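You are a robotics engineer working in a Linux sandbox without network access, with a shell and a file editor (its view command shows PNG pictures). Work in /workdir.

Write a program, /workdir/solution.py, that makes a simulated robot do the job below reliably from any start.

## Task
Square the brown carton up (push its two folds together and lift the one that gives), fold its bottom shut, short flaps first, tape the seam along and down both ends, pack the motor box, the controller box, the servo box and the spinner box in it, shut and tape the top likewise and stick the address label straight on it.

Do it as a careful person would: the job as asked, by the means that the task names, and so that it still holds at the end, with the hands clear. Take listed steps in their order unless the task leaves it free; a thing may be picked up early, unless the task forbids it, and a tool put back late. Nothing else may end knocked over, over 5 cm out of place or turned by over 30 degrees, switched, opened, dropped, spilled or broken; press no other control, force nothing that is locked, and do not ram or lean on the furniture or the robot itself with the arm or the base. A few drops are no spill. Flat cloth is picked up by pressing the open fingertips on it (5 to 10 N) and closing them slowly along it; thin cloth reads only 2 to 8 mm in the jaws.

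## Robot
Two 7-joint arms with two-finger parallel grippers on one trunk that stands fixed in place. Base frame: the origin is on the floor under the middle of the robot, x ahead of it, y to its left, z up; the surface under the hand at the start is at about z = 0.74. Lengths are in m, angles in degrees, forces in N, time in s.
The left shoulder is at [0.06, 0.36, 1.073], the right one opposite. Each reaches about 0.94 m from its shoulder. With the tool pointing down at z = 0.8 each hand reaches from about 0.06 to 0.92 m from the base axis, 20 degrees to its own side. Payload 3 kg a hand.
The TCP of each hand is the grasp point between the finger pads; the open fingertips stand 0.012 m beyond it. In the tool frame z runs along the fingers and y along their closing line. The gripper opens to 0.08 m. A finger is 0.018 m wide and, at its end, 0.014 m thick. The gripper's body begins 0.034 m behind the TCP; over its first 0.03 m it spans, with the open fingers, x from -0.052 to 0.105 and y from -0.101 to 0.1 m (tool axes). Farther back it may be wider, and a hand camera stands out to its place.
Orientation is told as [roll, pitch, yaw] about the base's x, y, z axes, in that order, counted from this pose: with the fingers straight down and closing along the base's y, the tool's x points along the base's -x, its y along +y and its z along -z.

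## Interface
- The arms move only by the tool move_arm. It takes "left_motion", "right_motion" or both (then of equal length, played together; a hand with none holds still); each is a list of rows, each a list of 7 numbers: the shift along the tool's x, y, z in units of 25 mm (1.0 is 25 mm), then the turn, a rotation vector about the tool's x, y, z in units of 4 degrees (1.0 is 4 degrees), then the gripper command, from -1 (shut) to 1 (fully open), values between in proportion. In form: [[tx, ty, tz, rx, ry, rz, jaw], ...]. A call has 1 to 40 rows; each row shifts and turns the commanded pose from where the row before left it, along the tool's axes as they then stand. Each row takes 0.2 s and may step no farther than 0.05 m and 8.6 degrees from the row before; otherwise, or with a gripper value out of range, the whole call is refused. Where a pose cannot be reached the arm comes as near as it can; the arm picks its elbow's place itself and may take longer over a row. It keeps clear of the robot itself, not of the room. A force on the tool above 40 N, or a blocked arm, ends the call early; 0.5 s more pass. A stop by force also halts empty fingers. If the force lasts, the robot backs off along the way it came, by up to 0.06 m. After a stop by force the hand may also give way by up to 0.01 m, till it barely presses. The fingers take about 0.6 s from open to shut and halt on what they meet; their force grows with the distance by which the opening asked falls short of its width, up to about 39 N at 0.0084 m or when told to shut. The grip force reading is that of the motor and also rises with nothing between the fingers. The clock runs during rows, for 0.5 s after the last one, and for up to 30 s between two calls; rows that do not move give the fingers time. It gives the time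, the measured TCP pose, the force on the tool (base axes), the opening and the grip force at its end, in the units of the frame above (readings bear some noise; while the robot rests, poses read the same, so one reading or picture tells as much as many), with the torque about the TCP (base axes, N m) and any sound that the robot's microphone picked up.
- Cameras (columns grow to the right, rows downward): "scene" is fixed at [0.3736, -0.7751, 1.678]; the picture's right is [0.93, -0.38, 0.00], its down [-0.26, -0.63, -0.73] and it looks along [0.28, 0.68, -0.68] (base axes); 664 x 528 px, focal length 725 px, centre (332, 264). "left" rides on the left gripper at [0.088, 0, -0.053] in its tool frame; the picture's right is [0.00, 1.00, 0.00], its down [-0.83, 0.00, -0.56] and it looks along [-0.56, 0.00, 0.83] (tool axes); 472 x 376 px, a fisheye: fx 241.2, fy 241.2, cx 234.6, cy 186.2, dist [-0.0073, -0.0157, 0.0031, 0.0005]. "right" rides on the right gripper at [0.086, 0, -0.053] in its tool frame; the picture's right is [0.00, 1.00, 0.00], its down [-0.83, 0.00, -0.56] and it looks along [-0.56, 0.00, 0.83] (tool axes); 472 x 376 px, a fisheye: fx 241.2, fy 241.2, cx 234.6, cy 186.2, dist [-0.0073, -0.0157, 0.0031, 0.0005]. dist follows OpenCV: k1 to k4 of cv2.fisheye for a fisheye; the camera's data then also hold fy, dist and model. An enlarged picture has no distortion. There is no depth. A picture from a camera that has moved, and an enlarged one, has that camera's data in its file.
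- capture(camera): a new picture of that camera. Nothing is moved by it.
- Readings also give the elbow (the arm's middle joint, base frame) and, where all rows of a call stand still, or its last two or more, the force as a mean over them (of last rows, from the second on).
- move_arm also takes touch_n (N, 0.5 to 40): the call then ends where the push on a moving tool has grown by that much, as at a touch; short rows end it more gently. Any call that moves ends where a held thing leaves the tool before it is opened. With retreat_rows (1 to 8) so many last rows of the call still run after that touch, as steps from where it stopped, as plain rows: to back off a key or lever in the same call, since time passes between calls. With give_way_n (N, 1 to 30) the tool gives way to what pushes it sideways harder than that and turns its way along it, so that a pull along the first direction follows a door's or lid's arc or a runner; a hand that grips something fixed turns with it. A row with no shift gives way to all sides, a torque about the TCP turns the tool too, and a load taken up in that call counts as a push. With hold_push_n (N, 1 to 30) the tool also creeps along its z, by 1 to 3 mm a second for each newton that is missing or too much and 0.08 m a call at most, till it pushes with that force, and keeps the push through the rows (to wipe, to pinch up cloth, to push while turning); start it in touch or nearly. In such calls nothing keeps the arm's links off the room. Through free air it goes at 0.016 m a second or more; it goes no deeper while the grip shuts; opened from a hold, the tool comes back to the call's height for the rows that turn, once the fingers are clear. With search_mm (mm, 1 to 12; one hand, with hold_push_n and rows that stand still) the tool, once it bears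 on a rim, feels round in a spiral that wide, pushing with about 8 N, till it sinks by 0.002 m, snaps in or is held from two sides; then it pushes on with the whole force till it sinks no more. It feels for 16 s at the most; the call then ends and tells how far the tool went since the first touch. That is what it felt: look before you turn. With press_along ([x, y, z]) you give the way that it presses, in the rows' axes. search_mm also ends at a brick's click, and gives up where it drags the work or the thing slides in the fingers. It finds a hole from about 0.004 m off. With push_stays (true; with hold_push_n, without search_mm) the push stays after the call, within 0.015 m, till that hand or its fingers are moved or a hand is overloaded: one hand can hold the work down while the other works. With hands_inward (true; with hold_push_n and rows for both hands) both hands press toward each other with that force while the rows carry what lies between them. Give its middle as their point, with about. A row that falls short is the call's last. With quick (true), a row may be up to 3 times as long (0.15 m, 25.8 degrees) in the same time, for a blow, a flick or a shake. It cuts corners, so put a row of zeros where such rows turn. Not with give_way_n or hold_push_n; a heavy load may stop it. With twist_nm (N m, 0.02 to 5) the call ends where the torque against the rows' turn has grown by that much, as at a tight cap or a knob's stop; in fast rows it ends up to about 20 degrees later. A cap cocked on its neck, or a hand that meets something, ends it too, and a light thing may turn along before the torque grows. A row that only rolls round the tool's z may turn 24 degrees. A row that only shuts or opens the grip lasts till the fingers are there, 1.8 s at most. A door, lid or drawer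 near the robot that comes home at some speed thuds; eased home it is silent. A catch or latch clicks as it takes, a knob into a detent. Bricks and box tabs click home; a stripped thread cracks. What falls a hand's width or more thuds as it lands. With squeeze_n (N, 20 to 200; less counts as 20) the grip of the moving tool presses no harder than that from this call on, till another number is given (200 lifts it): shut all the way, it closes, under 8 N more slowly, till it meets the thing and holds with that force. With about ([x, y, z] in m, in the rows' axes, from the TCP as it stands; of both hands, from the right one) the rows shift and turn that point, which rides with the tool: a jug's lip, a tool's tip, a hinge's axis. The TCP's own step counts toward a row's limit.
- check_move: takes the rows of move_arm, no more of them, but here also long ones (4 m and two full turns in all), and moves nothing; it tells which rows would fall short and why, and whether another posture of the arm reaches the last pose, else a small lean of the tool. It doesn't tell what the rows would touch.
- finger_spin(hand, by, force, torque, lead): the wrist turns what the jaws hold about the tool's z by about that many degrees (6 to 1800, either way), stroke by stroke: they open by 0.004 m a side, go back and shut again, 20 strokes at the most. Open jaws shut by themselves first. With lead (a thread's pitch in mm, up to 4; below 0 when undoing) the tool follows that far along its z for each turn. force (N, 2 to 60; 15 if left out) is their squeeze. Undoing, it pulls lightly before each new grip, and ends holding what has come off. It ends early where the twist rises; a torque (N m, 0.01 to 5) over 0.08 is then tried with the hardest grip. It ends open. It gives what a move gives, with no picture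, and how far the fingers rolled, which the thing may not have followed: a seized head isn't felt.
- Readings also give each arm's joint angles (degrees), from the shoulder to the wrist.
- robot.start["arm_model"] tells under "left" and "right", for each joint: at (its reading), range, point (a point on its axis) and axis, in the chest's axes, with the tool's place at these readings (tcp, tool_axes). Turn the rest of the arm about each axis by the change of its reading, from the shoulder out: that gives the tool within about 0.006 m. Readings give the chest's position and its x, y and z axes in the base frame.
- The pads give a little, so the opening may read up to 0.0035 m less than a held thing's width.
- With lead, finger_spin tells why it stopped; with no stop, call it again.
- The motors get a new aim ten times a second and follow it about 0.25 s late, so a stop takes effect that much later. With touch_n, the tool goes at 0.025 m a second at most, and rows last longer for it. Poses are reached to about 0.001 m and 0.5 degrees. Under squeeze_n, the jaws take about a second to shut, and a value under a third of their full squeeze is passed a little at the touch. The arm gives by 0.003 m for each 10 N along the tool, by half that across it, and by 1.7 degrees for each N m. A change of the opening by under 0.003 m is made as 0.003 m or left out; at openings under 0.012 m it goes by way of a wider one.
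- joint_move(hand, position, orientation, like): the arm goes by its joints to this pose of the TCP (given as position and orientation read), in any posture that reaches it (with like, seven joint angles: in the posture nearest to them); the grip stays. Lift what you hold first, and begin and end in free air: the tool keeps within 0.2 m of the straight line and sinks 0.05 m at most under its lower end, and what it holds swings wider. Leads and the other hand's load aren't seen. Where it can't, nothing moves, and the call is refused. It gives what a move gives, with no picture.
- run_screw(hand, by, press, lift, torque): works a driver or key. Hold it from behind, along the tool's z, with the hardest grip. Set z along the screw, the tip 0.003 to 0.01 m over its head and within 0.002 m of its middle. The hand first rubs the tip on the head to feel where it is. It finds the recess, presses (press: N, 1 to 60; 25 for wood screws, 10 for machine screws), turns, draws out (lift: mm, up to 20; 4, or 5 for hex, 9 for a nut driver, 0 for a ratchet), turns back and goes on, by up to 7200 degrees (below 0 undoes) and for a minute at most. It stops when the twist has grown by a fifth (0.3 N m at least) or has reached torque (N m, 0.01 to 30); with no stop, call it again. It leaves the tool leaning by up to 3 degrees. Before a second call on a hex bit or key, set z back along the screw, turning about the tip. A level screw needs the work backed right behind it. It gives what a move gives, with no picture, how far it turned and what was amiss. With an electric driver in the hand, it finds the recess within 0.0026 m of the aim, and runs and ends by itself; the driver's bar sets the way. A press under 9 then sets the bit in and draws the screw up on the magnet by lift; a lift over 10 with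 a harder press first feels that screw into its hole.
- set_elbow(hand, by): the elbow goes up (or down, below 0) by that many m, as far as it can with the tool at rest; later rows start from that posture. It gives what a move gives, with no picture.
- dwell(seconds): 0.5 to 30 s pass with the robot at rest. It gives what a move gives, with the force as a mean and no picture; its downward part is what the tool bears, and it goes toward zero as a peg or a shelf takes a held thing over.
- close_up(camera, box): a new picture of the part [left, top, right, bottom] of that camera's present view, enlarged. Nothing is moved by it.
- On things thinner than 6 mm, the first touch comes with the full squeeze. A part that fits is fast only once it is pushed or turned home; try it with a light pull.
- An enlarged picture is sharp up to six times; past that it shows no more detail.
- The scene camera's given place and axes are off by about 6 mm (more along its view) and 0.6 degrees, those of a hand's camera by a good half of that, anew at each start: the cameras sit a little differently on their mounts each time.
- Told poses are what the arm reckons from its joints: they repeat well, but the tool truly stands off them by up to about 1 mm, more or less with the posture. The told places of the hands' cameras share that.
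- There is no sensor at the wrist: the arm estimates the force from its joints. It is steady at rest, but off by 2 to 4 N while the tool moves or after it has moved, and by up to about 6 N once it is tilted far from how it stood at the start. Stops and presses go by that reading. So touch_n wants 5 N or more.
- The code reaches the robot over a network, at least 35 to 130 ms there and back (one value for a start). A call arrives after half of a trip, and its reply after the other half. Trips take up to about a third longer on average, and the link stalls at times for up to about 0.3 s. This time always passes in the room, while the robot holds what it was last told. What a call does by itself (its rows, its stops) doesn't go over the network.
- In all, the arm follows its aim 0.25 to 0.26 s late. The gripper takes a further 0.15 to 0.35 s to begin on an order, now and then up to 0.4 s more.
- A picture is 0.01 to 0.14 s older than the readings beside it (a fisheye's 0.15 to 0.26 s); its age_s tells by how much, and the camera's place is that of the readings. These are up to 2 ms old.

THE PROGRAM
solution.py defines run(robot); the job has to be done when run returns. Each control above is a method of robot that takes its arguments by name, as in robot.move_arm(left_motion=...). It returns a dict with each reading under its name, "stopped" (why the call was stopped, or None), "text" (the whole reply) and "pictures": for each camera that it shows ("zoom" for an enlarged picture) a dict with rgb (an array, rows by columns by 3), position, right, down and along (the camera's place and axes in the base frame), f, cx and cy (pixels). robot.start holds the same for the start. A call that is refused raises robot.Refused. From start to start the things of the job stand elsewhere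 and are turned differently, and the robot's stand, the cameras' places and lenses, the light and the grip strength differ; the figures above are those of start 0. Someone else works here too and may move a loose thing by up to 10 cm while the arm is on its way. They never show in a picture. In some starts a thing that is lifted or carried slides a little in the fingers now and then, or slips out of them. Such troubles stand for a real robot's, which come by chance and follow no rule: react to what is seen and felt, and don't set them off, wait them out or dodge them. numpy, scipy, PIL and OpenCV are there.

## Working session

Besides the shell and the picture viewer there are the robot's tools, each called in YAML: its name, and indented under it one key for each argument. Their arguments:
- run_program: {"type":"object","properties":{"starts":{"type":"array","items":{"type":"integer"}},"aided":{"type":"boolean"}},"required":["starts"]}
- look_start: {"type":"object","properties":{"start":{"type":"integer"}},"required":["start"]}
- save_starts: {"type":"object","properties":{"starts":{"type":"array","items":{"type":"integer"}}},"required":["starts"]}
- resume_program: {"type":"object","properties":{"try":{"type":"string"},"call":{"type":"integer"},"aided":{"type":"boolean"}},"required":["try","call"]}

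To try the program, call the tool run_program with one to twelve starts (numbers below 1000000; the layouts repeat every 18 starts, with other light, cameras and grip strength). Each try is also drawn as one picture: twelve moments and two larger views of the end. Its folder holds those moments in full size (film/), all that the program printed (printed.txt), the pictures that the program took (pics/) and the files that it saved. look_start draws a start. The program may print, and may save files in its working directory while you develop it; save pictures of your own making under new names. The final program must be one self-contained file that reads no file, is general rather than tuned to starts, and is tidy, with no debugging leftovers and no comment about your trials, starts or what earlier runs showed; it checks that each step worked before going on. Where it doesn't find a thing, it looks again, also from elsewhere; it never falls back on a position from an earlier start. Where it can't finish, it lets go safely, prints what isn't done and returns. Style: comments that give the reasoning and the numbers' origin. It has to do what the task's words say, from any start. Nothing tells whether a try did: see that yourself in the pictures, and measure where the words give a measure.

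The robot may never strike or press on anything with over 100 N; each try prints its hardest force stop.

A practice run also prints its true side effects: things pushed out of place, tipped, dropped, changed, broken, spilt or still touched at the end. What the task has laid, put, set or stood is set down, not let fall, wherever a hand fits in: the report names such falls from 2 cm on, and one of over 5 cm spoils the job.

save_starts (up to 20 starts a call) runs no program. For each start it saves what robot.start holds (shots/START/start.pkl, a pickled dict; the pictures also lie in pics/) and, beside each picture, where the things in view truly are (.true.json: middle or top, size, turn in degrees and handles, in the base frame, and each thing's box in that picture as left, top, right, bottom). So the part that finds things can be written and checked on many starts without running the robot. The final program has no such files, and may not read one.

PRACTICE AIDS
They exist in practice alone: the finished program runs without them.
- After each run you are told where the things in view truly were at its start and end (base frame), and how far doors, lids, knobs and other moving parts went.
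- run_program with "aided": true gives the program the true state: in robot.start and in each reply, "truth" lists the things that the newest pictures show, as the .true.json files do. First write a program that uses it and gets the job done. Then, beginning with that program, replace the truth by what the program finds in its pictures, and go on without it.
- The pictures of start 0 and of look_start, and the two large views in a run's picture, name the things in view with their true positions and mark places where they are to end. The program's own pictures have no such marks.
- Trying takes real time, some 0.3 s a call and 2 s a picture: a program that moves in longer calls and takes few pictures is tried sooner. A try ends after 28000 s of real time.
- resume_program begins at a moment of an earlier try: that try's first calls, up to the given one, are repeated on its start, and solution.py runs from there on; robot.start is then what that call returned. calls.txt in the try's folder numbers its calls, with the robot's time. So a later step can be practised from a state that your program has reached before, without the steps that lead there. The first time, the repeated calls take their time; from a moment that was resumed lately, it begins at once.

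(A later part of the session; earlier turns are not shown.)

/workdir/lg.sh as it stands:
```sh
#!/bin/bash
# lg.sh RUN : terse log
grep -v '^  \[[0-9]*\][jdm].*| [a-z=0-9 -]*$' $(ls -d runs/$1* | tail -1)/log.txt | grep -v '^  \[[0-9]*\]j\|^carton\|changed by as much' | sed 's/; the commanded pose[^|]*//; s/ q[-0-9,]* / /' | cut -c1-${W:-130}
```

View /workdir/v/a.png

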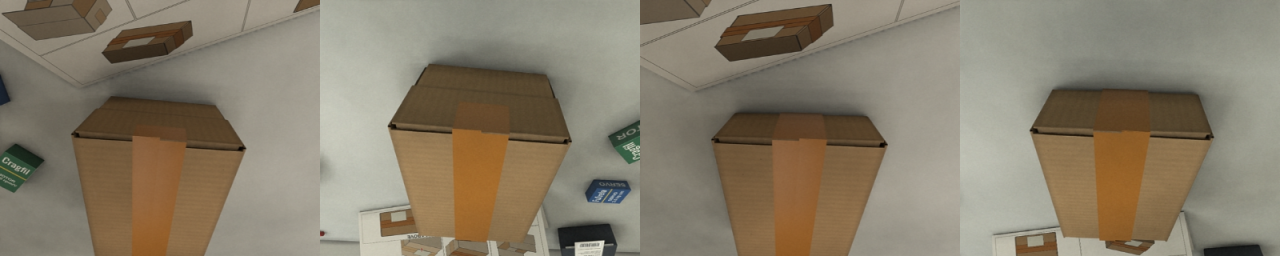

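```bash
cd /workdir && wc -l src/*.py && grep -n "glue takes better" -B12 -A12 src/6_job.py | head -80
```

```text
   146 src/1_geometry.py
   412 src/2_arms.py
   249 src/3_sight.py
   607 src/4_eyes.py
   313 src/5_strokes.py
   986 src/6_job.py
    90 src/dev.py
  2803 total
855-        arms.load['left'] = vec([0, 0, 0.035, 0.035], [0, 0, 0.065, 0.035])
856-        eyes.forget('label')
857-        arms.begin('left', down + free, ['carton'])
858-        arms.go('left', down[1], step=0.02)
859-        slid = eyes.label_in_hand(self.carton, self.label_side)
860-        if slid is not None:
861-            down, free = stick_stroke(self.carton, self.label_side, slid)
862-        elif self.tried:
863-            self.label_side, arms.load['left'] = None, np.empty((0, 4))
864-            raise Trouble('the label is not in the fingers')
865-        arms.go('left', *down[2:4], step=0.01)
866-        arms.go('left', *down[4:], step=0.005)
867:        # The glue takes better under some pressure.
868-        with suppress(Trouble):
869-            arms.press('left', -Z, 6, 0.004)
870-        arms.load['left'] = np.empty((0, 4))
871-        arms.go('left', free[0])
872-        arms.wait(1)
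873-        arms.go('left', free[1], step=0.004)
874-        arms.go('left', free[2], step=0.01)
875-        # If it has come away again, it clings to the lower finger; open jaws would let it turn there.
876-        arms.jaws('left', 0)
877-        arms.park('right')
878-        if not self.label_is_on():
879-            raise Trouble('the label is not on the carton')
```

```bash
cd /workdir && cat src/5_strokes.py
```

```text
# ======================================================================================
# Strokes: the hands' poses, each about the middle of the thing that it works on
# ======================================================================================

LOW_FOLD = -0.185     # x of the flat carton's fold that stays on the table
HINGE = 0.04          # x of the crease about which the other fold swings up,
SHORT_WALL = 0.15     # and the length of that swing's arm,
FLAT_ANGLE = 2        # which lies at this angle to begin with
# A push on the flat carton opens it by a lever of only 3 mm, and only if both fingertips meet
# the folds between their two layers. The left one does so at this lean. The right one does so
# one board's thickness down the edge; later attempts try a little lower and higher.
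STOP_LEAN, HOOKS = 8, (0.0035, 0.0047, 0.0023)


def raised(pose, height):
    return shifted(pose, height * Z)


def backed(pose, distance):
    return shifted(pose, -distance * pose.R[:, 2])


def fingertips(place, R, jaw):
    """The pose that has the middle between the fingertips at a place."""
    return Pose(place - TIP * R[:, 2], R, jaw)


def stop_pose(lean, push):
    """Left fingertips as a stop just above the table, push m into the low fold, leaning away from it."""
    R = turn(Y, -lean) @ DOWN
    front, heel = R @ vec(-HALF_FINGER, 0, TIP), R @ vec(HALF_FINGER, 0, TIP)
    return Pose(vec(LOW_FOLD + push - front[0], 0, TABLE + 0.002 - heel[2]), R, 0.03)


# The stop leaves along the rising wall: straight back, near its shoulder, the elbow would swing far out.
STOP_LEAVES = [shifted(stop_pose(lean, -back), vec(0, along, up)) for lean, back, along, up in (
    (32, 0.023, 0.04, 0.03), (32, 0.043, 0.1, 0.08), (0, 0.14, 0.15, 0.2))]


def fold_pose(angle, push, hook=HOOKS[0]):
    """The open right hand astride the other fold, with the short wall raised by angle.

    The outer finger leans by 12 degrees, so that its tip bites into the fold's edge. It
    reaches hook m down the edge at first, and 11 mm later."""
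    R = turn(Z, 90) @ turn(X, 12) @ DOWN
    fold = vec(HINGE + SHORT_WALL * cos(angle), 0, TABLE + 0.007 + SHORT_WALL * sin(angle))
    depth = np.interp(angle, (3, 40), (hook, 0.011))
    tip = fold - depth * vec(min(sin(12) / cos(12), cos(angle) / sin(angle)), 0, 1)
    return Pose(tip + R @ vec(0, OPEN / 2, -TIP) - push * X, R, OPEN)


def side_pose(hand, middle, half, pitch, jaw, roll=0.0):
    """A hand that points inward along y and down by pitch, its fingers' edge half from middle."""
    up = turn(Y, roll) @ Z
    R = frame(-SIDE[hand] * cos(pitch) * Y - sin(pitch) * up, up)
    return fingertips(middle + SIDE[hand] * (half + HALF_FINGER * abs(sin(pitch))) * Y, R, jaw)


# Rolling the carton between both hands about y: the height of the grip at the start, in the
# air and at the end, half the width gripped, the opening, and roll and pitch at start and end.
Roll = namedtuple('Roll', 'heights half jaw rolls pitches')
# From lying on a long wall to standing on its top flaps, held by the short walls' middles.
STAND_UP = Roll((TABLE + OUTER_WIDE, 0.905, RIM_ON_FLAPS - WALL / 2 + 0.002), OUTER_LONG, 0.045,
                (0, 90), (22, 22))
# From there onto its taped bottom, held 20 mm toward the open top so that the hands end
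# clear of the table. At the end the cameras are uppermost, and allow a pitch of 30 at most.
TURN_OVER = Roll((RIM_ON_FLAPS - WALL / 2 - 0.02, 0.92, TABLE + 0.075), OUTER_WIDE, 0.07,
                 (-180, 0), (38, 30))


def roll_pose(hand, roll, height, share, out):
    """A hand's pose after this share of a roll, out m off the wall."""
    angle, pitch = (np.interp(share, (0, 1), ends) for ends in (roll.rolls, roll.pitches))
    return side_pose(hand, height * Z, roll.half + out, pitch * cos(angle), roll.jaw, angle)


def roll_stroke(hand, roll):
    """The parts of a roll: come down, grip, lift and roll, set down, let go, leave."""
    start, air, end = roll.heights
    squeeze = -0.005   # into each wall: about 10 N, enough to carry the carton by friction
    return [[roll_pose(hand, roll, *values) for values in part] for part in (
        [(start + 0.16, 0, 0.05), (start + 0.04, 0, 0.025), (start, 0, 0.012)],
        [(start, 0, squeeze)],
        [(air, share, squeeze) for share in np.linspace(0, 1, 31)],
        [(end, 1, squeeze)],
        [(end, 1, 0.008)],
        [(end + 0.03, 1, 0.04)])]


# Ways of the fingers over the flaps, as (inward from the crease, up from it).
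# The short flaps spring back by nearly half, so they are creased right down to their walls.
SHORT_FLAP_IN = [(-0.03, 0.13), (-0.03, 0.05), (0, 0.05), (0.01, 0.047), (0.02, 0.04), (0.025, 0.03),
                 (0.025, -0.022), (0.022, -0.03), (0.005, -0.03)]
SHORT_FLAP_OUT = [(0.025, -0.02), (0.025, 0.03), (0.01, 0.13)]
LONG_FLAP_IN = [(-0.02, 0.048), (0.005, 0.055), (0.022, 0.05), (0.033, 0.04), (0.04, 0.028),
                (0.045, 0.018), (0.05, 0.005), (0.05, 0.004)]
FROM_BESIDE = [(-0.06, 0.17), (-0.05, 0.04)]
FROM_BENEATH = [(-0.1, 0.17), (-0.095, 0.0), (-0.06, -0.002), (-0.052, 0.015), (-0.04, 0.034)]
LONG_FLAP_OUT = [(0.03, 0.035), (0, 0.06), (-0.06, 0.16)]
SPREAD = -75   # bent out to 137 degrees, the long flaps come back to this
SPREAD_IN = [(0.033, 0.13), (0.033, 0.054), (0.021, 0.054), (-0.0045, 0.049), (-0.032, 0.034),
             (-0.05, 0.018), (-0.055, 0.002), (-0.053, -0.018), (-0.046, -0.032), (-0.038, -0.041)]
SPREAD_OUT = [(-0.055, -0.02), (-0.06, 0.0), (-0.055, 0.04), (-0.07, 0.18)]


def short_flap_stroke(hand, carton, way):
    """An open hand astride a short wall; the right one takes the end at +x.

    On a sheared carton the hands work toward its sharp corners, which draws it square. Where
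    spread long flaps allow it, the hands lean apart to keep the forearms out of each other's way.
    While the inner finger is still outside the flap, the jaws are narrower, which saves reach."""
    end = -SIDE[hand]
    lean = {'left': 18, 'right': -12}[hand] if carton.long[0] < -20 else 0
    R = turn(X, -lean) @ turn(Z, 90) @ DOWN
    aside = np.clip(0.0015 * carton.shear, -0.018, 0.018)
    jaws = [min(OPEN, OPEN + 2 * inward) for inward, _ in way]
    return at(carton.place, [fingertips(vec(end * (HALF_LONG - inward + jaw / 2), end * aside,
                                            carton.rim - SHORT_DROP + up), R, jaw)
                             for (inward, up), jaw in zip(way, jaws)])


def long_flap_stroke(hand, carton, way):
    """Once they are down, the bottom flaps are slid along each other, which draws the carton square.

    The folded short flaps leave it 3 degrees of play, and leading it takes that up; the top's
    short flaps would then catch on the long walls. 5.5 mm of each hand undo so much."""
    shear = np.clip(carton.shear / 1.5, -1, 1) if carton.rim == RIM_ON_FLAPS else 0
    along = -SIDE[hand] * 0.0055 * shear * X
    return at(carton.place, [side_pose(hand, (carton.rim + up) * Z + along * (up < 0.005 < inward),
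                                       HALF_WIDE - inward, 30, 0.07) for inward, up in way])


def spread_stroke(hand, carton, way):
    """The fingers' lower edge draws a long flap outward."""
    R = side_pose(hand, 0 * Z, 0, 45, OPEN).R
    return at(carton.place, [Pose(vec(0, SIDE[hand] * (HALF_WIDE - BOARD / 2 - inward), carton.rim + up)
                                  - R @ vec(-HALF_FINGER, 0, TIP), R, OPEN) for inward, up in way])


def hold_both_flaps(carton, height):
    """The left hand with a finger on each long flap, leaning away from the far end.

    The fingers close in as the flaps go down, where a lighter push keeps them shut."""
    return at(carton.place, [fingertips(vec(-0.07, 0, top_of(carton) + 0.004 + height),
                                        turn(Y, -25) @ DOWN, OPEN if height > 0.02 else 0.045)])[0]


def hold_left_flap(carton, height):
    """The left hand on its own side's flap, clear of the gun's way along the seam."""
    return at(carton.place, [side_pose('left', (top_of(carton) + 0.007 + height) * Z,
                                       0.05 + max(height - 0.02, 0), 37, OPEN)])[0]


# The gun's roller as (x, up from the top), and the handle's angle: 90 is upright, 0 points to -x.
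# The tape sticks where the roller presses it with 4 N or more.
# Sideways the upright gun is soft in the jaws: 14 mm into the far wall make 5 to 6 N.
FAR_WALL = OUTER_LONG + ROLLER - 0.014
GUN_READY = [(0.15, 0.1, 88), (FAR_WALL + 0.034, 0.03, 88), (FAR_WALL + 0.034, -0.046, 88)]
# The roller has to be wholly above the top before it moves in, or it catches the flaps' ends.
# It rises 15 mm more than that, in case the gun has slid in the fingers.
GUN_FAR_EDGE = [(OUTER_LONG, 0.003, 88), (OUTER_LONG + 0.001, 0.013, 88), (OUTER_LONG + 0.001, 0.03, 88),
                (OUTER_LONG - 0.007, 0.03, 100), (OUTER_LONG - 0.007, 0.027, 100)]
GUN_TOP = [(x, ROLLER - 0.006, 100) for x in (OUTER_LONG - 0.007, OUTER_LONG - 0.05, 0.005 - OUTER_LONG)]
# At over 20 degrees the gun's frame would catch on the near wall.
NEAR_WALL = -OUTER_LONG - ROLLER
GUN_NEAR_EDGE = [(0.005 - OUTER_LONG, 0.019, 100), (NEAR_WALL, 0.018, 12), (NEAR_WALL - 0.013, 0.006, 12),
                 (NEAR_WALL - 0.013, -0.013, 12), (NEAR_WALL - 0.01, -0.013, 12)]
# The blade cuts only tape that spans freely, so the gun goes on down off the wall and then tilts.
GUN_CUT = [(NEAR_WALL - 0.005, up, angle) for up, angle in
           ((-0.043, 25), (-0.075, 35), (-0.075, 42), (-0.075, 46), (-0.075, 50), (-0.075, 53),
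            (-0.075, 56))]
GUN_AWAY = [(NEAR_WALL - 0.075, 0.07, 52)]
# Spheres that cover the gun: handle, roll and nose.
GUN_SPHERES = vec(*[[x, y, 0.769, radius] for x, y, radius in (
    (-0.17, -0.025, 0.02), (-0.135, -0.025, 0.02), (0.022, 0.022, 0.036), (-0.022, 0.022, 0.036),
    (0.022, -0.022, 0.036), (-0.022, -0.022, 0.036), (0.065, -0.033, 0.035), (0.098, -0.052, 0.03))])


def gun_load(slid=0.0, droop=0.0):
    return np.column_stack([in_gun_hand(GUN_SPHERES[:, :3], slid, droop), GUN_SPHERES[:, 3]])


def slid_gun_stroke(slid, droop):
    """Lay down a gun that has slid out and may droop: the hand sinks in an arc about its nose."""
    length = GUN_ROLLER[0] - GUN_GRIP.p[0] + slid
    return [shifted(GUN_GRIP, vec(length * (1 - cos(angle)) - slid, 0, length * sin(angle)))
            for angle in np.linspace(droop, 0, 7)]


def far_end_way(grip):
    """Up the far wall. In a weak grip (N) the gun keeps yielding, so the hand keeps pushing on."""
    deeper = np.interp(grip, (20, 30), (0.014, 0))
    return [(FAR_WALL, -0.046, 88), (FAR_WALL - deeper, -0.008, 88)]


def gun_stroke(carton, way, slid=0.0):
    """The right hand's poses for a way of the roller; the gun turns about the roller.

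    slid is how far the gun has slid out of the fingers along its handle."""
    points = [way[0]]
    for a, b in zip(way, way[1:]):
        points += [*np.linspace(a, b, int(abs(b[2] - a[2]) / 4) + 2)[1:]]
    poses = []
    for x, up, angle in points:
        gun = frame(-Y, vec(cos(angle), 0, -sin(angle)))
        poses.append(Pose(vec(x, 0, top_of(carton) + up) + gun @ (GUN_GRIP.p - slid * X - GUN_ROLLER),
                          gun @ GUN_GRIP.R, 0.0))
    return at(carton.place, poses)


def lay_down_stroke():
    """Pinch the top of a standing gun's roll, and tip it over its lower edge well past balance."""
    edge = vec(0.119, 0.029, TABLE)
    return [Pose(edge + turn(X, -angle) @ vec(0, -0.029, 0.1), turn(X, -angle) @ DOWN, OPEN)
            for angle in range(0, 51, 10)]


def flip_strokes(way_round):
    """Lift a flipped gun by its handle's end till it hangs; lay it down on its other side.

    Held lightly, it swings in the jaws to within some 12 degrees of plumb. The hand's lean puts
    that rest on the right side, and the handle then comes down in an arc about the nose."""
    grip = Pose(vec(-0.043, 0, 0.767), turn(Z, way_round) @ DOWN, 0.0)
    length, half, nose = 0.29, 0.027, GUN_ROLLER[0] + ROLLER
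    arc = [Pose(vec(nose - length * sin(angle) + half * cos(angle), GUN_GRIP.p[1],
                    TABLE + 0.002 + length * cos(angle) + half * sin(angle)),
                turn(Y, -30) @ turn(Z, 180) @ grip.R, 0.0) for angle in (5, 14, 22, *range(30, 91, 10))]
    return [grip, raised(grip, 0.21), raised(grip, 0.29)], [raised(arc[0], 0.025), *arc[1:]]


# The gripper's body is 0.2 m long in a carton of 0.22 m, and the short flaps need 75 mm at each
# end, so the boxes go in two stacks across the middle. For each: its y there, the box that it
# goes on, whether the jaws span its length, how far from its middle toward the hand's camera
# (that is, -y) it is held, and how far below its top.
# The servo box passes the controller box with 7 mm to spare if both touch their walls, so they
# are aimed 1 mm into them. It is held high, since the hand's back comes down on that stack.
Slot = namedtuple('Slot', 'y below lengthwise offset depth')
SLOTS = {'motor box': Slot(0.031, None, False, 0.029, 0.006),
         'controller box': Slot(0.029, 'motor box', False, 0.028, 0.006),
         'servo box': Slot(-0.0525, None, True, -0.014, 0.0),
         'spinner box': Slot(-0.051, 'servo box', False, -0.005, 0.006)}
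CARTON_FLOOR = TABLE + BOARD


def box_pose(slot, foot, height, jaw):
    """The hand on a box that stands at the origin, with the jaws along x.

    It leans by 15 degrees, which keeps its camera above the carton's rim."""
    return Pose(vec(0, -slot.offset, foot + height - slot.depth),
                frame(vec(0, -sin(15), -cos(15)), -Y), jaw)


def sliding_grips(size, yaw, course):
    """The ways to get hold of a box, turned by yaw, so as to slide it on a course; the best first."""
    width, length, height = size
    top = (TABLE + height) * Z
    # It is taken by its sides. Where the fingers have no room for that, they press on its top.
    grips = [Pose(top - 0.006 * Z, turn(Z, way) @ turn(Y, lean) @ DOWN, width + 0.022)
             for lean in (0, -25, 25) for way in (90, -90)]
    # Pressed in the middle, it would tip rather than slide.
    behind = -0.018 * turn(Z, course - yaw) @ X
    # Spread along the box the fingers also keep it from turning; shut, they fit in any way round.
    grips += [fingertips(top + behind * X, turn(Z, way) @ DOWN, length - 0.028) for way in (0, 180)]
    grips += [fingertips(top + behind + 0.014 * sin(lean) * Z,
                         turn(Z, way - yaw) @ turn(Y, -lean) @ turn(Z, roll) @ DOWN, 0.0)
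              for lean in (0, 20, 35, 50) for roll in (0, 180, 90, -90)[:4 if lean else 1]
              for way in (-90, 90, 0, -45, 45, -135, 135)]
    return [grip for grip in grips if (carried(HAND_SPHERES, grip) @ vec(0, 0, 1, -1)).min() > TABLE + 0.004]


def label_pose(x, y, z, pitch, side, jaw):
    """Fingertips at a place, one above the other, pointing along +x and down by pitch."""
    return fingertips(vec(x, y, z), frame(vec(cos(pitch), 0, -sin(pitch)), side * Y), jaw)


def peel_stroke(side):
    """Come round the label's free edge; pinch it, bent up in line with the jaws; peel it up.

    The jaws' plane passes 4 mm above the feeder's hard lip, so the pinch lifts the label off it."""
    x, z = -0.029, LABEL_Z + 0.0135
    return ([label_pose(x + dx, 0, z + dz, 35, side, 0.03)
             for dx, dz in ((-0.05, 0.13), (-0.04, -0.005), (-0.02, -0.009), (0, -0.008))],
            [label_pose(x + dx, 0, z + dz, 35, side, 0)
             for dx, dz in ((0, 0), (-0.005, 0.01), (-0.02, 0.035), (-0.06, 0.1))])


LABEL_ASIDE = 0.04   # the leaflet shows the label on one long flap, lengthwise and centred


def stick_stroke(carton, side, slid=(0, 0, 0)):
    """Swing the label down about its far end; free the fingers from it and leave.

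    The hand makes up for how the label has slid in it."""
    def about_end(angle, radius=0.072):
        return label_pose(LABEL_LENGTH / 2 - radius * cos(angle), LABEL_ASIDE,
                          top_of(carton) + radius * sin(angle), 50, side, 0)
    # It first waits above the seam, where the other hand's camera sees card all round it.
    down = [*[shifted(about_end(57), vec(0, y, z))
              for y, z in ((-LABEL_ASIDE, 0.09), (-LABEL_ASIDE, 0.02), (0, 0.02), (0, 0.005))],
            *map(about_end, (57, 48, 40, 30, 20, 12, 9))]
    # The upper finger lifts off while the lower one, on the glue, stays and then slides back.
    opened = shifted(down[-1], 0.007 * vec(sin(50), 0, cos(50)), 0.014)
    free = [opened, shifted(opened, vec(-0.02, 0, 0.002)), shifted(opened, vec(-0.05, 0, 0.04))]

    def made_up(pose):
        axes = label_axes(pose, side)
        back = axes.R @ turn(Z, -slid[2]) @ axes.R.T
        # Slid inward by more than 3 mm, it must not bring the fingers down on the carton.
        shift = axes.R @ vec(max(slid[0], -0.003), slid[1], 0)
        return Pose(axes.p + back @ (pose.p - axes.p - shift), back @ pose.R, pose.jaw)
    return [at(carton.place, map(made_up, part)) for part in (down, free)]
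```

```bash
cd /workdir && grep -n "far_end_way" -B32 -A48 src/6_job.py | sed -n 1,150p; cat t26.py | head -40
```

```text
632-        stroke = at(place, [raised(GUN_GRIP, 0.1), GUN_GRIP, raised(GUN_GRIP, 0.22)])
633-        # The glance sees the handle end on, which tells its place along itself to 5 mm only.
634-        self.grip('right', 'gun', stroke, placed(GUN_RED[:6], place), 'red',
635-                  width=2 * GUN_PARTS['handle'].half[1], squeeze=200, tolerance=0.009)
636-        home = self.homes['gun']
637-        self.held['right'] = self.held['right']._replace(place=home, grip=at(home, [GUN_GRIP])[0])
638-        arms.load['right'] = gun_load()
639-        self.lift('right', stroke[2])
640-
641-    def tape(self):
642-        if not self.tried or min(self.carton.long) < 80 or self.eyes.untaped(self.carton):
643-            self.lay_strip()
644-            if bare := self.eyes.untaped(self.look_at_carton()):
645-                raise Trouble('there is no tape on ' + ' and '.join(bare))
646-        self.carton = self.carton._replace(long=(90, 90))
647-
648-    def tidy_gun(self):
649-        """If the gun slipped on its way back and lies well off its place, put it there."""
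650-        for _ in range(3):
651-            off = self.eyes.locate('gun', 'right') - self.homes['gun']
652-            if self.eyes.gun == 'lying' and np.linalg.norm(off[:2]) < 0.03 and abs(wrap(off[2])) < 15:
653-                return
654-            self.take_gun()
655-            self.put_back('right')
656-        raise Trouble('the gun does not stay in its place')
657-
658-    def lay_strip(self):
659-        """One strip: up the far wall, along the seam toward the robot, down the near wall."""
660-        arms, eyes = self.arms, self.eyes
661-        self.take_gun()
662-        carton = self.carton
663-        ahead = turn(Z, carton.place[2]) @ X
664:        far_end = far_end_way(arms.reading['right_grasp_force'])
665-        print('grasp', arms.reading['right_grasp_force'])  # DEV
666-        first = gun_stroke(carton, GUN_READY + far_end + GUN_FAR_EDGE + GUN_TOP[:2])
667-        second = gun_stroke(carton, GUN_TOP[1:] + GUN_NEAR_EDGE + GUN_CUT + GUN_AWAY)
668-        holding = ([hold_both_flaps(carton, 0.12)] + [hold_both_flaps(carton, 0)] * (len(first) - 1)
669-                   + [hold_left_flap(carton, 0)] * len(second))
670-        arms.begin_both({'left': holding, 'right': first + second}, ['carton'])
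671-        arms.go('left', hold_both_flaps(carton, 0.06))
672-        arms.go('left', hold_both_flaps(carton, 0.021), hold_both_flaps(carton, 0.01), step=0.006)
673-        arms.wait(0.5)
674-        arms.go('left', hold_both_flaps(carton, -0.005), step=0.005)
675-        self.meant = carton._replace(long=(90, 90))
676-        eyes.enter_carton(self.meant)
677-
678-        def lead(way, slid=0.0, **options):
679-            arms.go('right', *gun_stroke(carton, way, slid), **options)
680-
681-        def beyond(way, slid=0.0):
682-            """How far the hand stands from where the end of a way would put it."""
683-            return arms.aim['right'].p - gun_stroke(carton, way, slid)[-1].p
684-        lead(GUN_READY, step=0.02)
685-        if eyes.gun_slide():
686-            raise Trouble('the gun has slid in the fingers')
687-        lead(far_end, step=0.006)
688-        lead(GUN_FAR_EDGE, step=0.005)
689-        # The readings drift by a few N on the way, so the top gets three times the push needed.
690-        free = arms.force('right')
691-        arms.press('right', -Z, 12, 0.03)
692-        slid = beyond(GUN_TOP[:1])[2]
693-        print('slid', slid, free)  # DEV
694-        lead(GUN_TOP[1:2], slid, step=0.008)
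695-        # The tape now holds the flaps, and the left hand gets out of the gun's way.
696-        arms.go('left', hold_both_flaps(carton, 0.04), hold_left_flap(carton, 0.05),
697-                hold_left_flap(carton, 0.015))
698-        arms.go('left', hold_left_flap(carton, 0), step=0.005)
699-        arms.press('left', -Z, 22, 0.02)
700-        arms.rub('right', (GUN_TOP[2][0] - GUN_TOP[1][0]) * ahead, 0.012, -Z, 12, free)
701-        lead(GUN_NEAR_EDGE, slid, step=0.02)
702-        # Much over 6 N would shove the carton, or turn the level gun in a weak grip.
703-        free = arms.force('right')
704-        with suppress(Trouble):
705-            arms.press('right', ahead, 5, 0.016)
706-        arms.rub('right', -0.03 * Z, 0.004, ahead, 7, free)
707-        # The cut is made from where the roller has found the wall; 1 mm of that is the gun's give.
708-        wall = beyond([(NEAR_WALL, -0.043, 12)], slid) @ ahead - 0.001
709-        print('wall', wall, free)  # DEV
710-        arms.nudge('right', -0.008 * ahead)
711-        arms.settle('right')
712-        for x, up, angle in GUN_CUT:
import glob,re
rows=[]
for d in sorted(glob.glob('runs/*')):
    if int(d[5:8])<88: continue
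    try: L=open(d+'/log.txt').read().split('\n')
    except: continue
    cur=None
    for l in L:
        if l.startswith('grasp'): cur=dict(run=d[5:],g=float(l.split()[1]),F=None,rip=0,slid=None,res='-'); rows.append(cur)
        elif cur and l.startswith('slid '): cur['slid']=round(float(l.split()[1])*1000)
        elif cur and cur['slid'] is None and 'm R' in l and cur['F'] is None and 'rip' in l: cur['F']=re.search(r'F(\S+)',l)[1]
        elif cur and l.startswith('untaped'): cur['res']=l[8:]; cur=None
        elif cur and 'Trouble' in l: cur['res']='T'; cur=None
rows=[r for r in rows if r['res'] not in '-T']
print(len(rows), sum(r['res']!='[]' for r in rows))
for r in sorted(rows,key=lambda r:r['g']):
    if r['g']<27 or r['res']!='[]': print(r['run'],r['g'],r['F'],r['slid'],r['res'])
import numpy as np; print(np.percentile([r['g'] for r in rows],[0,5,10,25,50,75,100]))
```

```bash
cd /workdir && ./lg.sh 110_start86 | grep -n -i -B12 -A10 "44\b\|stop" | head -70; cat devrun.py | head -60; cat go.sh build.sh
```

```text
5-spot motor box 0.96 [  0.549   0.275 216.726] err -1.2,2.7,-0.3
6-spot controller box 0.91 [  0.723   0.498 177.485] err 0.3,2.8,-0.5
7-spot servo box 0.86 [  0.72    0.273 282.798] err 1.3,1.8,-1.2
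8-spot spinner box 0.90 [  0.61    0.391 330.029] err -0.8,2.5,0.0
9-spot flat 0.92 [  0.675   0.003 -85.916] 
10-spot gun 0.95 [ 0.773 -0.261 -0.49 ] err -0.1,1.9,-0.5
11-spot flat 0.94 [  0.677   0.004 -86.046] err 0.1,1.9,-0.0
12-spot label 0.85 [ 0.823  0.365 -9.484] err 1.5,-2.7,0.5
13-spot motor box 0.98 [  0.55    0.271 217.031] err 0.2,-0.6,0.0
14-spot controller box 0.99 [ 0.724  0.494 -1.509] err 1.4,-1.0,0.5
15-spot servo box 0.99 [  0.72    0.27  103.631] err 0.8,-0.5,-0.4
16-spot spinner box 0.98 [  0.612   0.388 149.665] err 0.6,-1.4,-0.3
17:wall 0.644
18-mount left [ 0.236  -2.2761 -3.4815  0.2661  0.008   0.0454]
19:mount right [ 1.0129 -1.0805 -5.523  -0.0944 -0.1704  0.0072]
20-== 1 square the carton up (after call 75, t=97.6, real 64)
21-spot flat 0.93 [  0.677   0.003 -85.853] err -0.7,1.3,0.1
22-spot flat 0.98 [  0.449  -0.147 -96.974] err -228.3,-149.3,-11.0
23-squeeze 16.203686260109894 28.594811282400723 0.014519914107637796
24-== 2 stand it up (after call 125, t=179.1, real 103)
25-  [133]m L 480,43,823 F1,9,0 w46 R 441,-211,823 F0,-9,-1 w45  | lw=87 C=460,-80,742,y-99,t0
26-  [134]m L 480,40,904 F0,11,2 w45 R 440,-209,904 F1,-10,-2 w45  | lw=90 C=384,-73,906,y-99,t90
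27-  [135]m L 479,40,865 F2,9,2 w45 R 440,-209,865 F0,-10,-2 w45  | C=384,-73,866,y-99,t90
28-  [136]m L 479,49,865 F-1,-1,3 w45 R 438,-217,866 F2,1,-3 w45  | lw=89 C=383,-73,864,y-98,t90
29-== 3 fold the bottom's short flaps (after call 149, t=221.7, real 126)
--
32-  [158]m L 479,57,1050 F-1,-2,3 w80 R 440,-224,1050 F-1,2,-1 w80  | lb=101 rb=100 C=383,-71,864,y-98,t90
33-== 4 turn it to the gun (after call 165, t=252.4, real 140)
34-  [171]m L 593,69,972 F-1,0,2 w3  | lw=87 C=581,-85,864,y-2,t90
35-  [172]m L 593,69,972 F-1,0,2 w50  | C=581,-84,864,y-2,t90
36-== 5 fold the bottom's long flaps (after call 180, t=277.8, real 156)
37-  [188]m L 590,37,927 F5,2,12 w70 R 588,-49,927 F-3,-0,12 w70  | kb=91 kt=1 fb=91 lw=88 C=580,-83,864,y-3,t90
38-  [189]d  | C=581,-83,864,y-3,t90
39-  [190]m L 597,145,1077 F-2,-1,2 w70 R 579,-159,1078 F1,1,-0 w70  | kb=53 kt=2 fb=53 C=580,-82,864,y-3,t90
40-== 6 tape the bottom (after call 200, t=326.8, real 179)
41-spot gun 0.98 [ 0.773 -0.261 -0.126] err -0.3,1.7,-0.1
42-  [213]m R 701,-285,986 F0,1,-5 w22  |  gun@r(-38,17,8)
43-grasp 32.9
44:  [221]m L 513,-2,944 F-3,-1,6 w45  | kb=76 fb=74 lw=87 C=580,-81,864,y-3,t90
45-[227]m R 729,-7,1086 F7,1,-6 w22  heard: rip, rip | fb=90 ft=1 C=579,-80,864,y-3,t90
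46-[234]m R 758,-7,1096 F4,1,2 w22  heard: rip | kb=91
47-slid 0.00160000000000049 [ 1.6 -0.9 -5.4]
48-[236]m R 715,-5,1095 F2,1,6 w22  heard: rip | 
49-[243]m R 542,3,1096 F3,3,-2 w22  heard: rip, rip, rip | 
50-[249]m R 292,10,941 F-6,1,-2 w22  heard: rip, rip | C=580,-80,864,y-2,t90
51-wall -0.0025123495959977907 [ 1.4  1.8 -4.8]
52-  [257]m R 360,7,1004 F2,0,-4 w22  | C=581,-80,864,y-2,t90
53-[258]m R 304,9,1148 F3,0,-5 w22  heard: snap | 
54-  [259]m L 592,141,1030 F-1,-3,1 w80  | kt=2 C=581,-75,864,y-2,t90
--
64-  [318]m L 594,68,898 F-2,1,3 w3  | C=591,-86,790,y177,t90
65-== 8 spread the top flaps (after call 327, t=526.2, real 310)
66-  [336]m L 597,108,816 F-2,2,9 w80 R 588,-126,816 F1,-2,7 w80  | kt=-138 ft=-138 lb=98 rb=99 C=592,-86,790,y178,t90
67-  [338]m L 596,138,1034 F-1,-1,1 w80 R 587,-156,1034 F1,1,-2 w80  | kt=-76 ft=-76 C=591,-86,790,y178,t90
68-== 9 pack the motor box (after call 348, t=563.1, real 324)
69-spot motor box 0.98 [  0.55    0.271 217.061] err 0.3,-0.7,0.1
70-  [363]m L 532,294,921 F-2,0,2 w51  |  motor@l(-30,-0,5)
71-  [370]m L 591,-7,778 F-1,1,2 w51  |  motor@l(-30,1,6)
72-  [373]m L 592,-21,975 F-1,-2,2 w68  |  motor(591,21,763,y178,t0)
73-inside green 50.8
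74-== 10 pack the controller box (after call 375, t=607.5, real 345)
75-spot controller box 0.99 [ 0.724  0.494 -1.485] err 1.3,-0.9,0.5
76:  [391]m L 724,466,909 F-1,-1,2 w44  |  controller@l(-29,0,-1)
77:  [397]m L 592,-10,800 F-2,0,6 w44  |  motor@l(-40,1,28)
78-  [399]m L 591,-25,961 F0,1,3 w61  |  motor(592,22,763,y179,t0) controller(592,19,794,y178,t0)
79-inside yellow 63.7
80-== 11 pack the servo box (after call 401, t=651.1, real 365)
81-spot servo box 0.98 [  0.72    0.27  103.698] err 0.8,-0.7,-0.3
82-  [416]m L 723,257,920 F-2,-0,0 w61  |  servo@l(11,-0,18)
83-  [423]m L 590,-47,854 F-1,-0,2 w61  |  motor(592,19,763,y179,t0)
# dev driver: STOP = index of the last step to run; RESUME = pickled state (base64) or None
DEFAULTS={'job.homes':{},'eyes.match':1.0,'job.site':vec(0.59,-0.01,-3),'job.planned':[],'job.tried':0,'eyes.gun':'lying','eyes.doubted':np.zeros(3),'job.label':None,'job.meant':None,'job.held':{},'job.label_side':None,'eyes.views':[]}
def _state(job,i):
    a,e=job.arms,job.eyes
    d=dict(i=i,n=DEV.n,known=DEV.known,job={k:v for k,v in job.__dict__.items() if k not in('arms','eyes')},
           arms={k:v for k,v in a.__dict__.items() if k not in('robot','reading')},
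           eyes={k:v for k,v in e.__dict__.items() if k not in('arms','first','views')},
           first={h:({k:v for k,v in p.data.items() if k!='rgb'},p.tool) for h,p in e.first.items()})
    def plain(o):
        if isinstance(o,tuple) and hasattr(o,'_fields'): return ('__nt__',type(o).__name__,[plain(x) for x in o])
        if isinstance(o,dict): return {k:plain(v) for k,v in o.items()}
        if isinstance(o,(list,tuple)): return type(o)(plain(x) for x in o)
        return o
    import zlib
    open(f'state_{i:02d}.b64','w').write(base64.b64encode(zlib.compress(pickle.dumps(plain(d)))).decode())
def _restore(robot,text):
    import zlib
    def rich(o):
        if isinstance(o,tuple) and len(o)==3 and isinstance(o[0],str) and o[0]=='__nt__': return globals()[o[1]](*[rich(x) for x in o[2]])
        if isinstance(o,dict): return {k:rich(v) for k,v in o.items()}
        if isinstance(o,(list,tuple)): return type(o)(rich(x) for x in o)
        return o
    d=rich(pickle.loads(zlib.decompress(base64.b64decode(text))))
    job=Job.__new__(Job); a=job.arms=Arms.__new__(Arms); e=job.eyes=Eyes.__new__(Eyes)
    for k,v in globals().get('DEFAULTS',{}).items(): setattr({'job':job,'arms':a,'eyes':e}[k.split('.')[0]],k.split('.')[1],v)
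    job.__dict__.update(d['job']); a.__dict__.update(d['arms']); e.__dict__.update(d['eyes'])
    a.robot=robot; a.reading=robot.start; e.arms=a
    e.first={h:Picture({**data,'rgb':np.zeros((376,472,3))},tool,np.zeros(6),np.ones(3)) for h,(data,tool) in d['first'].items()}
    DEV.n=d['n']; DEV.known=d['known']
    if job.carton: e.enter_carton(job.carton)
    return job,d['i']
def run(robot):
    global ATTEMPTS; ATTEMPTS=TRIES
    job,first=_restore(robot,RESUME) if RESUME else (Job(robot),0)
    dev_start(robot); t0=_time.time()
    for i,(what,step) in enumerate(job.steps()):
        if i<first: continue
        _state(job,i)
        if i>STOP: break
        DEV.tag=what; print(f'== {i} {what} (after call {DEV.n}, t={job.arms.reading["time_s"]}, real {_time.time()-t0:.0f})')
        try: job.attempt(step) if hasattr(job,'attempt') else step()
        except Exception as t:
            print('FAILED',repr(t),'' if isinstance(t,Trouble) else traceback.format_exc()[-900:])
            if hasattr(job,'let_go'): job.let_go()
            break
        if i==0:
            pickle.dump(DEV.known,open('known0.pkl','wb')); print('wall',round(job.arms.room['left wall'].centre[1]-0.1,3))
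            for h in SIDE: print('mount',h,job.eyes.mount[h]*[1e3,1e3,1e3,1,1,1])
    pickle.dump(DEV.known,open('known.pkl','wb'))
    print('END',DEV.n,job.arms.reading['time_s'],f'real {_time.time()-t0:.0f}')
#!/bin/bash
# go.sh STOP [run-prefix step] : dev build that runs up to step STOP, optionally from the saved state before a step of a run
cd /workdir
if [ -n "$2" ]; then d=$(ls -d runs/${2}* | tail -1); f=$d/state_$(printf %02d $3).b64; R="'$(cat $f)'"
python3 -c "
import pickle,zlib,base64; print('resume', '$(basename $d)', 'call', pickle.loads(zlib.decompress(base64.b64decode(open('$f').read())))['n'])"; else R=None; fi
(echo "STOP=$1; RESUME=$R; TRIES=${TRIES:-10}"; cat devrun.py) > /tmp/extra.py; ./build.sh /tmp/extra.py
#!/bin/bash
# build.sh [extra.py] : dev build (src parts + dev hooks + extra); build.sh final : the plain file
cd /workdir
if [ "$1" = final ]; then cat src/[0-9]*.py | grep -v "# DEV$" > solution.py; else cat src/[0-9]*.py src/dev.py $1 > solution.py; fi
python3 -m py_compile solution.py
python3 lint.py
```

```bash
cd /workdir && sed -n '/^== 13/,/^== 16/p' runs/110_start86/log.txt | cut -c1-210 | head -70; grep -n "def fold_short" -A48 src/6_job.py
```

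```text
== 13 set the packed carton straight (after call 455, t=736.9, real 412)
  [456]j L 577,7,1014 F-3,-1,2 w60 q49,13,-18,114,27,46,67  | 
  [457]j L 552,52,1047 F-1,-2,2 w60 q45,1,-16,125,25,42,30  | 
  [458]j L 523,95,1073 F-2,0,2 w60 q34,-10,-6,136,24,38,-8  | 
  [459]j L 489,137,1087 F-1,-2,3 w60 q26,-21,-0,146,22,34,-46  | 
  [460]d  | 
  [462]j R 480,-235,1091 F-2,-2,-0 w80 q14,-25,0,145,12,51,-22  | 
  [463]j R 489,-155,1088 F-1,-1,0 w80 q24,-22,-1,147,23,36,-48  | 
  [464]d  | 
carton 0.86 [ 0.592 -0.012 -1.795] sh-3 [-0. -0.] [-73. -74.] err 0.7,0.5,0.2 true lw87 [99, 98, 90, 90, 0, 0, -76, -76]
== 14 fold the top's short flaps (after call 465, t=748.9, real 418)
  [466]j R 642,-85,1075 F-0,2,1 w80 q24,10,-2,109,21,49,-61  | 
  [467]j R 744,-24,976 F-1,-1,-2 w80 q30,42,-8,72,18,62,-72  | 
  [468]j L 424,90,962 F-1,0,3 w60 q15,-7,23,144,0,42,-72  | 
  [469]j L 345,63,880 F-1,-0,1 w60 q4,6,45,143,-21,50,-99  | 
  [470]j L 287,16,849 F-3,-0,2 w60 q-19,32,71,141,-36,53,-133  | 
  [471]j L 318,-44,972 F-1,0,-0 w60 q-40,57,95,138,-51,56,-167  | 
  [472]j L 441,1,975 F-1,-1,2 w60 q-48,58,92,134,-60,53,-192  | 
  [473]m L 440,0,976 F-1,-1,2 w20 R 744,-24,976 F0,0,0 w20  | 
  [474]m L 440,0,896 F1,-0,2 w20 R 744,-24,896 F-1,0,-1 w20  | 
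[475]m L 469,-2,849 F-3,-3,9 w80 q-37,60,71,130,-78,38,-186 R 720,-21,839 F1,3,2 w80 q29,48,-4,82,20,46,-76 STOP stopped in row 15 (left hand): the force on the tool passed its limit at 44 N (the readings are f
Trouble: stopped in row 15 (left hand): the force on the tool passed its limit at 44 N (the readings are from after the stop); the commanded pose is now the measured one.
  [476]d  | lt=108
  [477]m R 719,-23,978 F1,1,-3 w80  | lt=64 rt=88
  [478]m L 470,-1,977 F-2,-2,2 w80  | 
  [479]j L 328,-64,924 F-2,0,2 w80 q-25,32,80,135,-36,44,-146  | 
  [480]j L 340,-23,915 F-3,1,2 w80 q-3,5,56,140,-7,39,-97  | 
  [481]j L 433,52,984 F-3,0,1 w80 q12,-8,28,143,8,36,-71  | 
  [482]j L 490,134,1087 F-2,-2,2 w80 q24,-21,1,146,24,34,-46  | 
  [483]d  | 
  [485]j R 621,-84,1072 F0,1,-2 w80 q29,7,-6,114,20,47,-60  | 
  [486]j R 489,-158,1087 F-1,1,-1 w80 q24,-23,-1,147,23,35,-49  | 
  [487]d  | 
carton 0.92 [ 0.597 -0.013 -1.573] sh-3 [98. 98.] [-73. -74.] err 0.8,0.6,0.4 true lw87 [97, 97, 90, 90, 88, 64, -76, -76]
  [489]j R 649,-94,1074 F-0,-0,-0 w80 q24,10,-3,109,23,49,-62  | 
  [490]j R 749,-24,976 F-0,-0,0 w80 q33,44,-14,70,23,64,-75  | 
  [491]j L 428,84,927 F-1,-1,1 w80 q7,-0,30,142,2,41,-82  | 
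  [492]j L 336,25,861 F0,0,3 w80 q-12,20,60,139,-20,48,-119  | 
  [493]j L 355,0,878 F-2,-1,1 w80 q-30,40,76,136,-41,51,-155  | 
  [494]j L 446,-1,976 F-3,-1,0 w80 q-48,60,92,133,-62,54,-192  | 
  [495]m L 444,-1,975 F-2,-1,2 w52 R 748,-25,976 F-0,0,0 w20  | 
  [496]m L 444,-0,895 F-2,-2,5 w20 R 748,-25,897 F0,-1,-0 w20  | 
  [497]m L 451,0,814 F4,1,0 w80 R 741,-24,813 F-4,-0,-2 w80  | lt=171 rt=172 C=597,-90,791,y178,t90
  [498]d  | lt=172 C=597,-90,790,y178,t90
  [499]m L 454,-1,975 F-2,-0,0 w80 R 738,-25,976 F-2,1,0 w80  | ft=-75 lt=100 rb=96 rt=100 C=598,-91,790,y179,t90
  [500]j L 373,4,872 F-3,-2,4 w80 q-29,40,74,135,-41,49,-156  | 
  [501]j L 369,33,858 F-4,1,3 w80 q-11,19,55,138,-20,44,-119  | 
  [502]j L 446,90,933 F-2,-1,3 w80 q3,-0,32,142,2,39,-83  | 
  [503]j L 494,134,1087 F-3,-1,1 w80 q25,-20,0,145,23,34,-46  | 
  [504]d  | 
  [506]j R 641,-92,1071 F1,-0,-1 w80 q28,10,-6,110,23,48,-62  | 
  [507]j R 494,-160,1087 F0,1,-2 w80 q24,-22,-1,146,23,35,-49  | 
  [508]d  | 
carton 0.91 [ 0.597 -0.014 -1.254] sh-3 [98. 98.] [-73. -74.] err 0.8,0.4,-0.3 true lw87 [96, 97, 90, 90, 100, 100, -76, -75]
== 15 fold the top's long flaps (after call 509, t=827.4, real 451)
  [510]j R 534,-183,1035 F1,1,-0 w80 q17,-7,-5,136,46,52,1  | 
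  [511]j R 593,-206,1015 F2,-0,1 w80 q2,8,-1,126,69,69,51  | 
  [512]j L 538,157,1035 F-1,-1,5 w80 q19,-5,-4,134,45,51,3  | 
  [513]j L 602,179,1014 F-2,-2,2 w80 q3,11,1,122,68,68,52  | 
  [514]m L 601,178,1014 F-2,-2,2 w70 R 593,-205,1014 F0,1,0 w70  | 
  [515]m L 602,173,844 F-2,-2,3 w70 R 594,-201,843 F0,-1,-1 w70  | 
  [516]m L 599,28,853 F-2,3,14 w70 R 597,-57,853 F-2,-4,15 w70  | kt=91 ft=91 C=597,-91,790,y179,t90
  [517]d  | 
  [518]m L 599,138,1004 F1,-0,1 w70 R 594,-165,1002 F-1,2,-1 w70  | kt=36 ft=36
  [519]j L 538,136,1033 F-2,-1,5 w70 q9,-4,8,133,48,50,2  | 
  [520]j L 495,132,1087 F-2,-2,5 w70 q20,-20,5,145,26,35,-48  | 
  [521]d  | 
  [523]j R 550,-161,1019 F1,-1,-0 w70 q6,-1,5,132,56,55,17  | 
  [524]j R 520,-164,1048 F1,-0,1 w70 q15,-11,2,139,40,45,-17  | 
  [525]j R 495,-160,1087 F1,0,-0 w70 q21,-22,1,146,25,36,-51  | 
504:    def fold_short_flaps(self):
505-        carton = self.work_flaps(short_flap_stroke, SHORT_FLAP_IN, SHORT_FLAP_OUT, 3, shear=0, short=(98, 98))
506-        if min(carton.short) < 80:
507-            raise Trouble('the short flaps do not stay down')
508-
509-    def fold_long_flaps(self):
510-        approach = FROM_BENEATH if min(self.carton.long) < -15 else FROM_BESIDE
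511-        # They spring back to 54 degrees, or to 36 if they have been spread before.
512-        lean = 54 if self.carton.rim == RIM_ON_FLAPS else 36
513-        carton = self.work_flaps(long_flap_stroke, approach + LONG_FLAP_IN, LONG_FLAP_OUT, 15,
514-                                 long=(lean, lean))
515-        if min(carton.long) < 28:
516-            raise Trouble('the long flaps do not stay leaning in')
517-
518-    def spread_long_flaps(self):
519-        carton = self.work_flaps(spread_stroke, SPREAD_IN, SPREAD_OUT, 1, long=(SPREAD, SPREAD))
520-        if max(carton.long) > -55:
521-            raise Trouble('the long flaps do not stay spread')
522-
523-    # ---- taking and putting back ----
524-
525-    def grip(self, hand, name, stroke, faces, colour, width, squeeze, tolerance):
526-        """Grip a thing by a stroke (over it, on it, lifted), after a last glance at it."""
527-        arms = self.arms
528-        arms.begin(hand, stroke, [name])
529-        arms.go(hand, raised(stroke[1], 0.04))
530-        if not self.eyes.unmoved(hand, faces, colour, tolerance):
531-            raise Trouble(f'the {name} has been moved')
532-        arms.go(hand, stroke[1], step=0.008)
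533-        arms.jaws(hand, 0, squeeze_n=squeeze)
534-        # The pads give by up to 3.5 mm, and the spinner box is 4 mm narrower on its side.
535-        if not -0.009 < arms.width(hand) - width < 0.005:
536-            arms.jaws(hand, stroke[1].jaw)
537-            raise Trouble(f'the {name} is not between the fingers')
538-        self.held[hand] = Held(name, width, self.eyes.places[name], stroke[1])
539-        self.homes.setdefault(name, self.eyes.places[name])
540-        self.eyes.forget(name)
541-
542-    def lift(self, hand, pose):
543-        self.arms.go(hand, pose._replace(jaw=0), step=0.02)
544-        self.check_hold(hand)
545-
546-    def check_hold(self, hand):
547-        held = self.held[hand]
548-        if self.arms.width(hand) < held.width / 2:
549-            self.released(hand)
550-            # Till it is found again, it is taken to lie under the hand.
551-            pose = self.arms.aim[hand]
552-            below = held.place + vec(*(pose.p - held.grip.p)[:2], 0)
```

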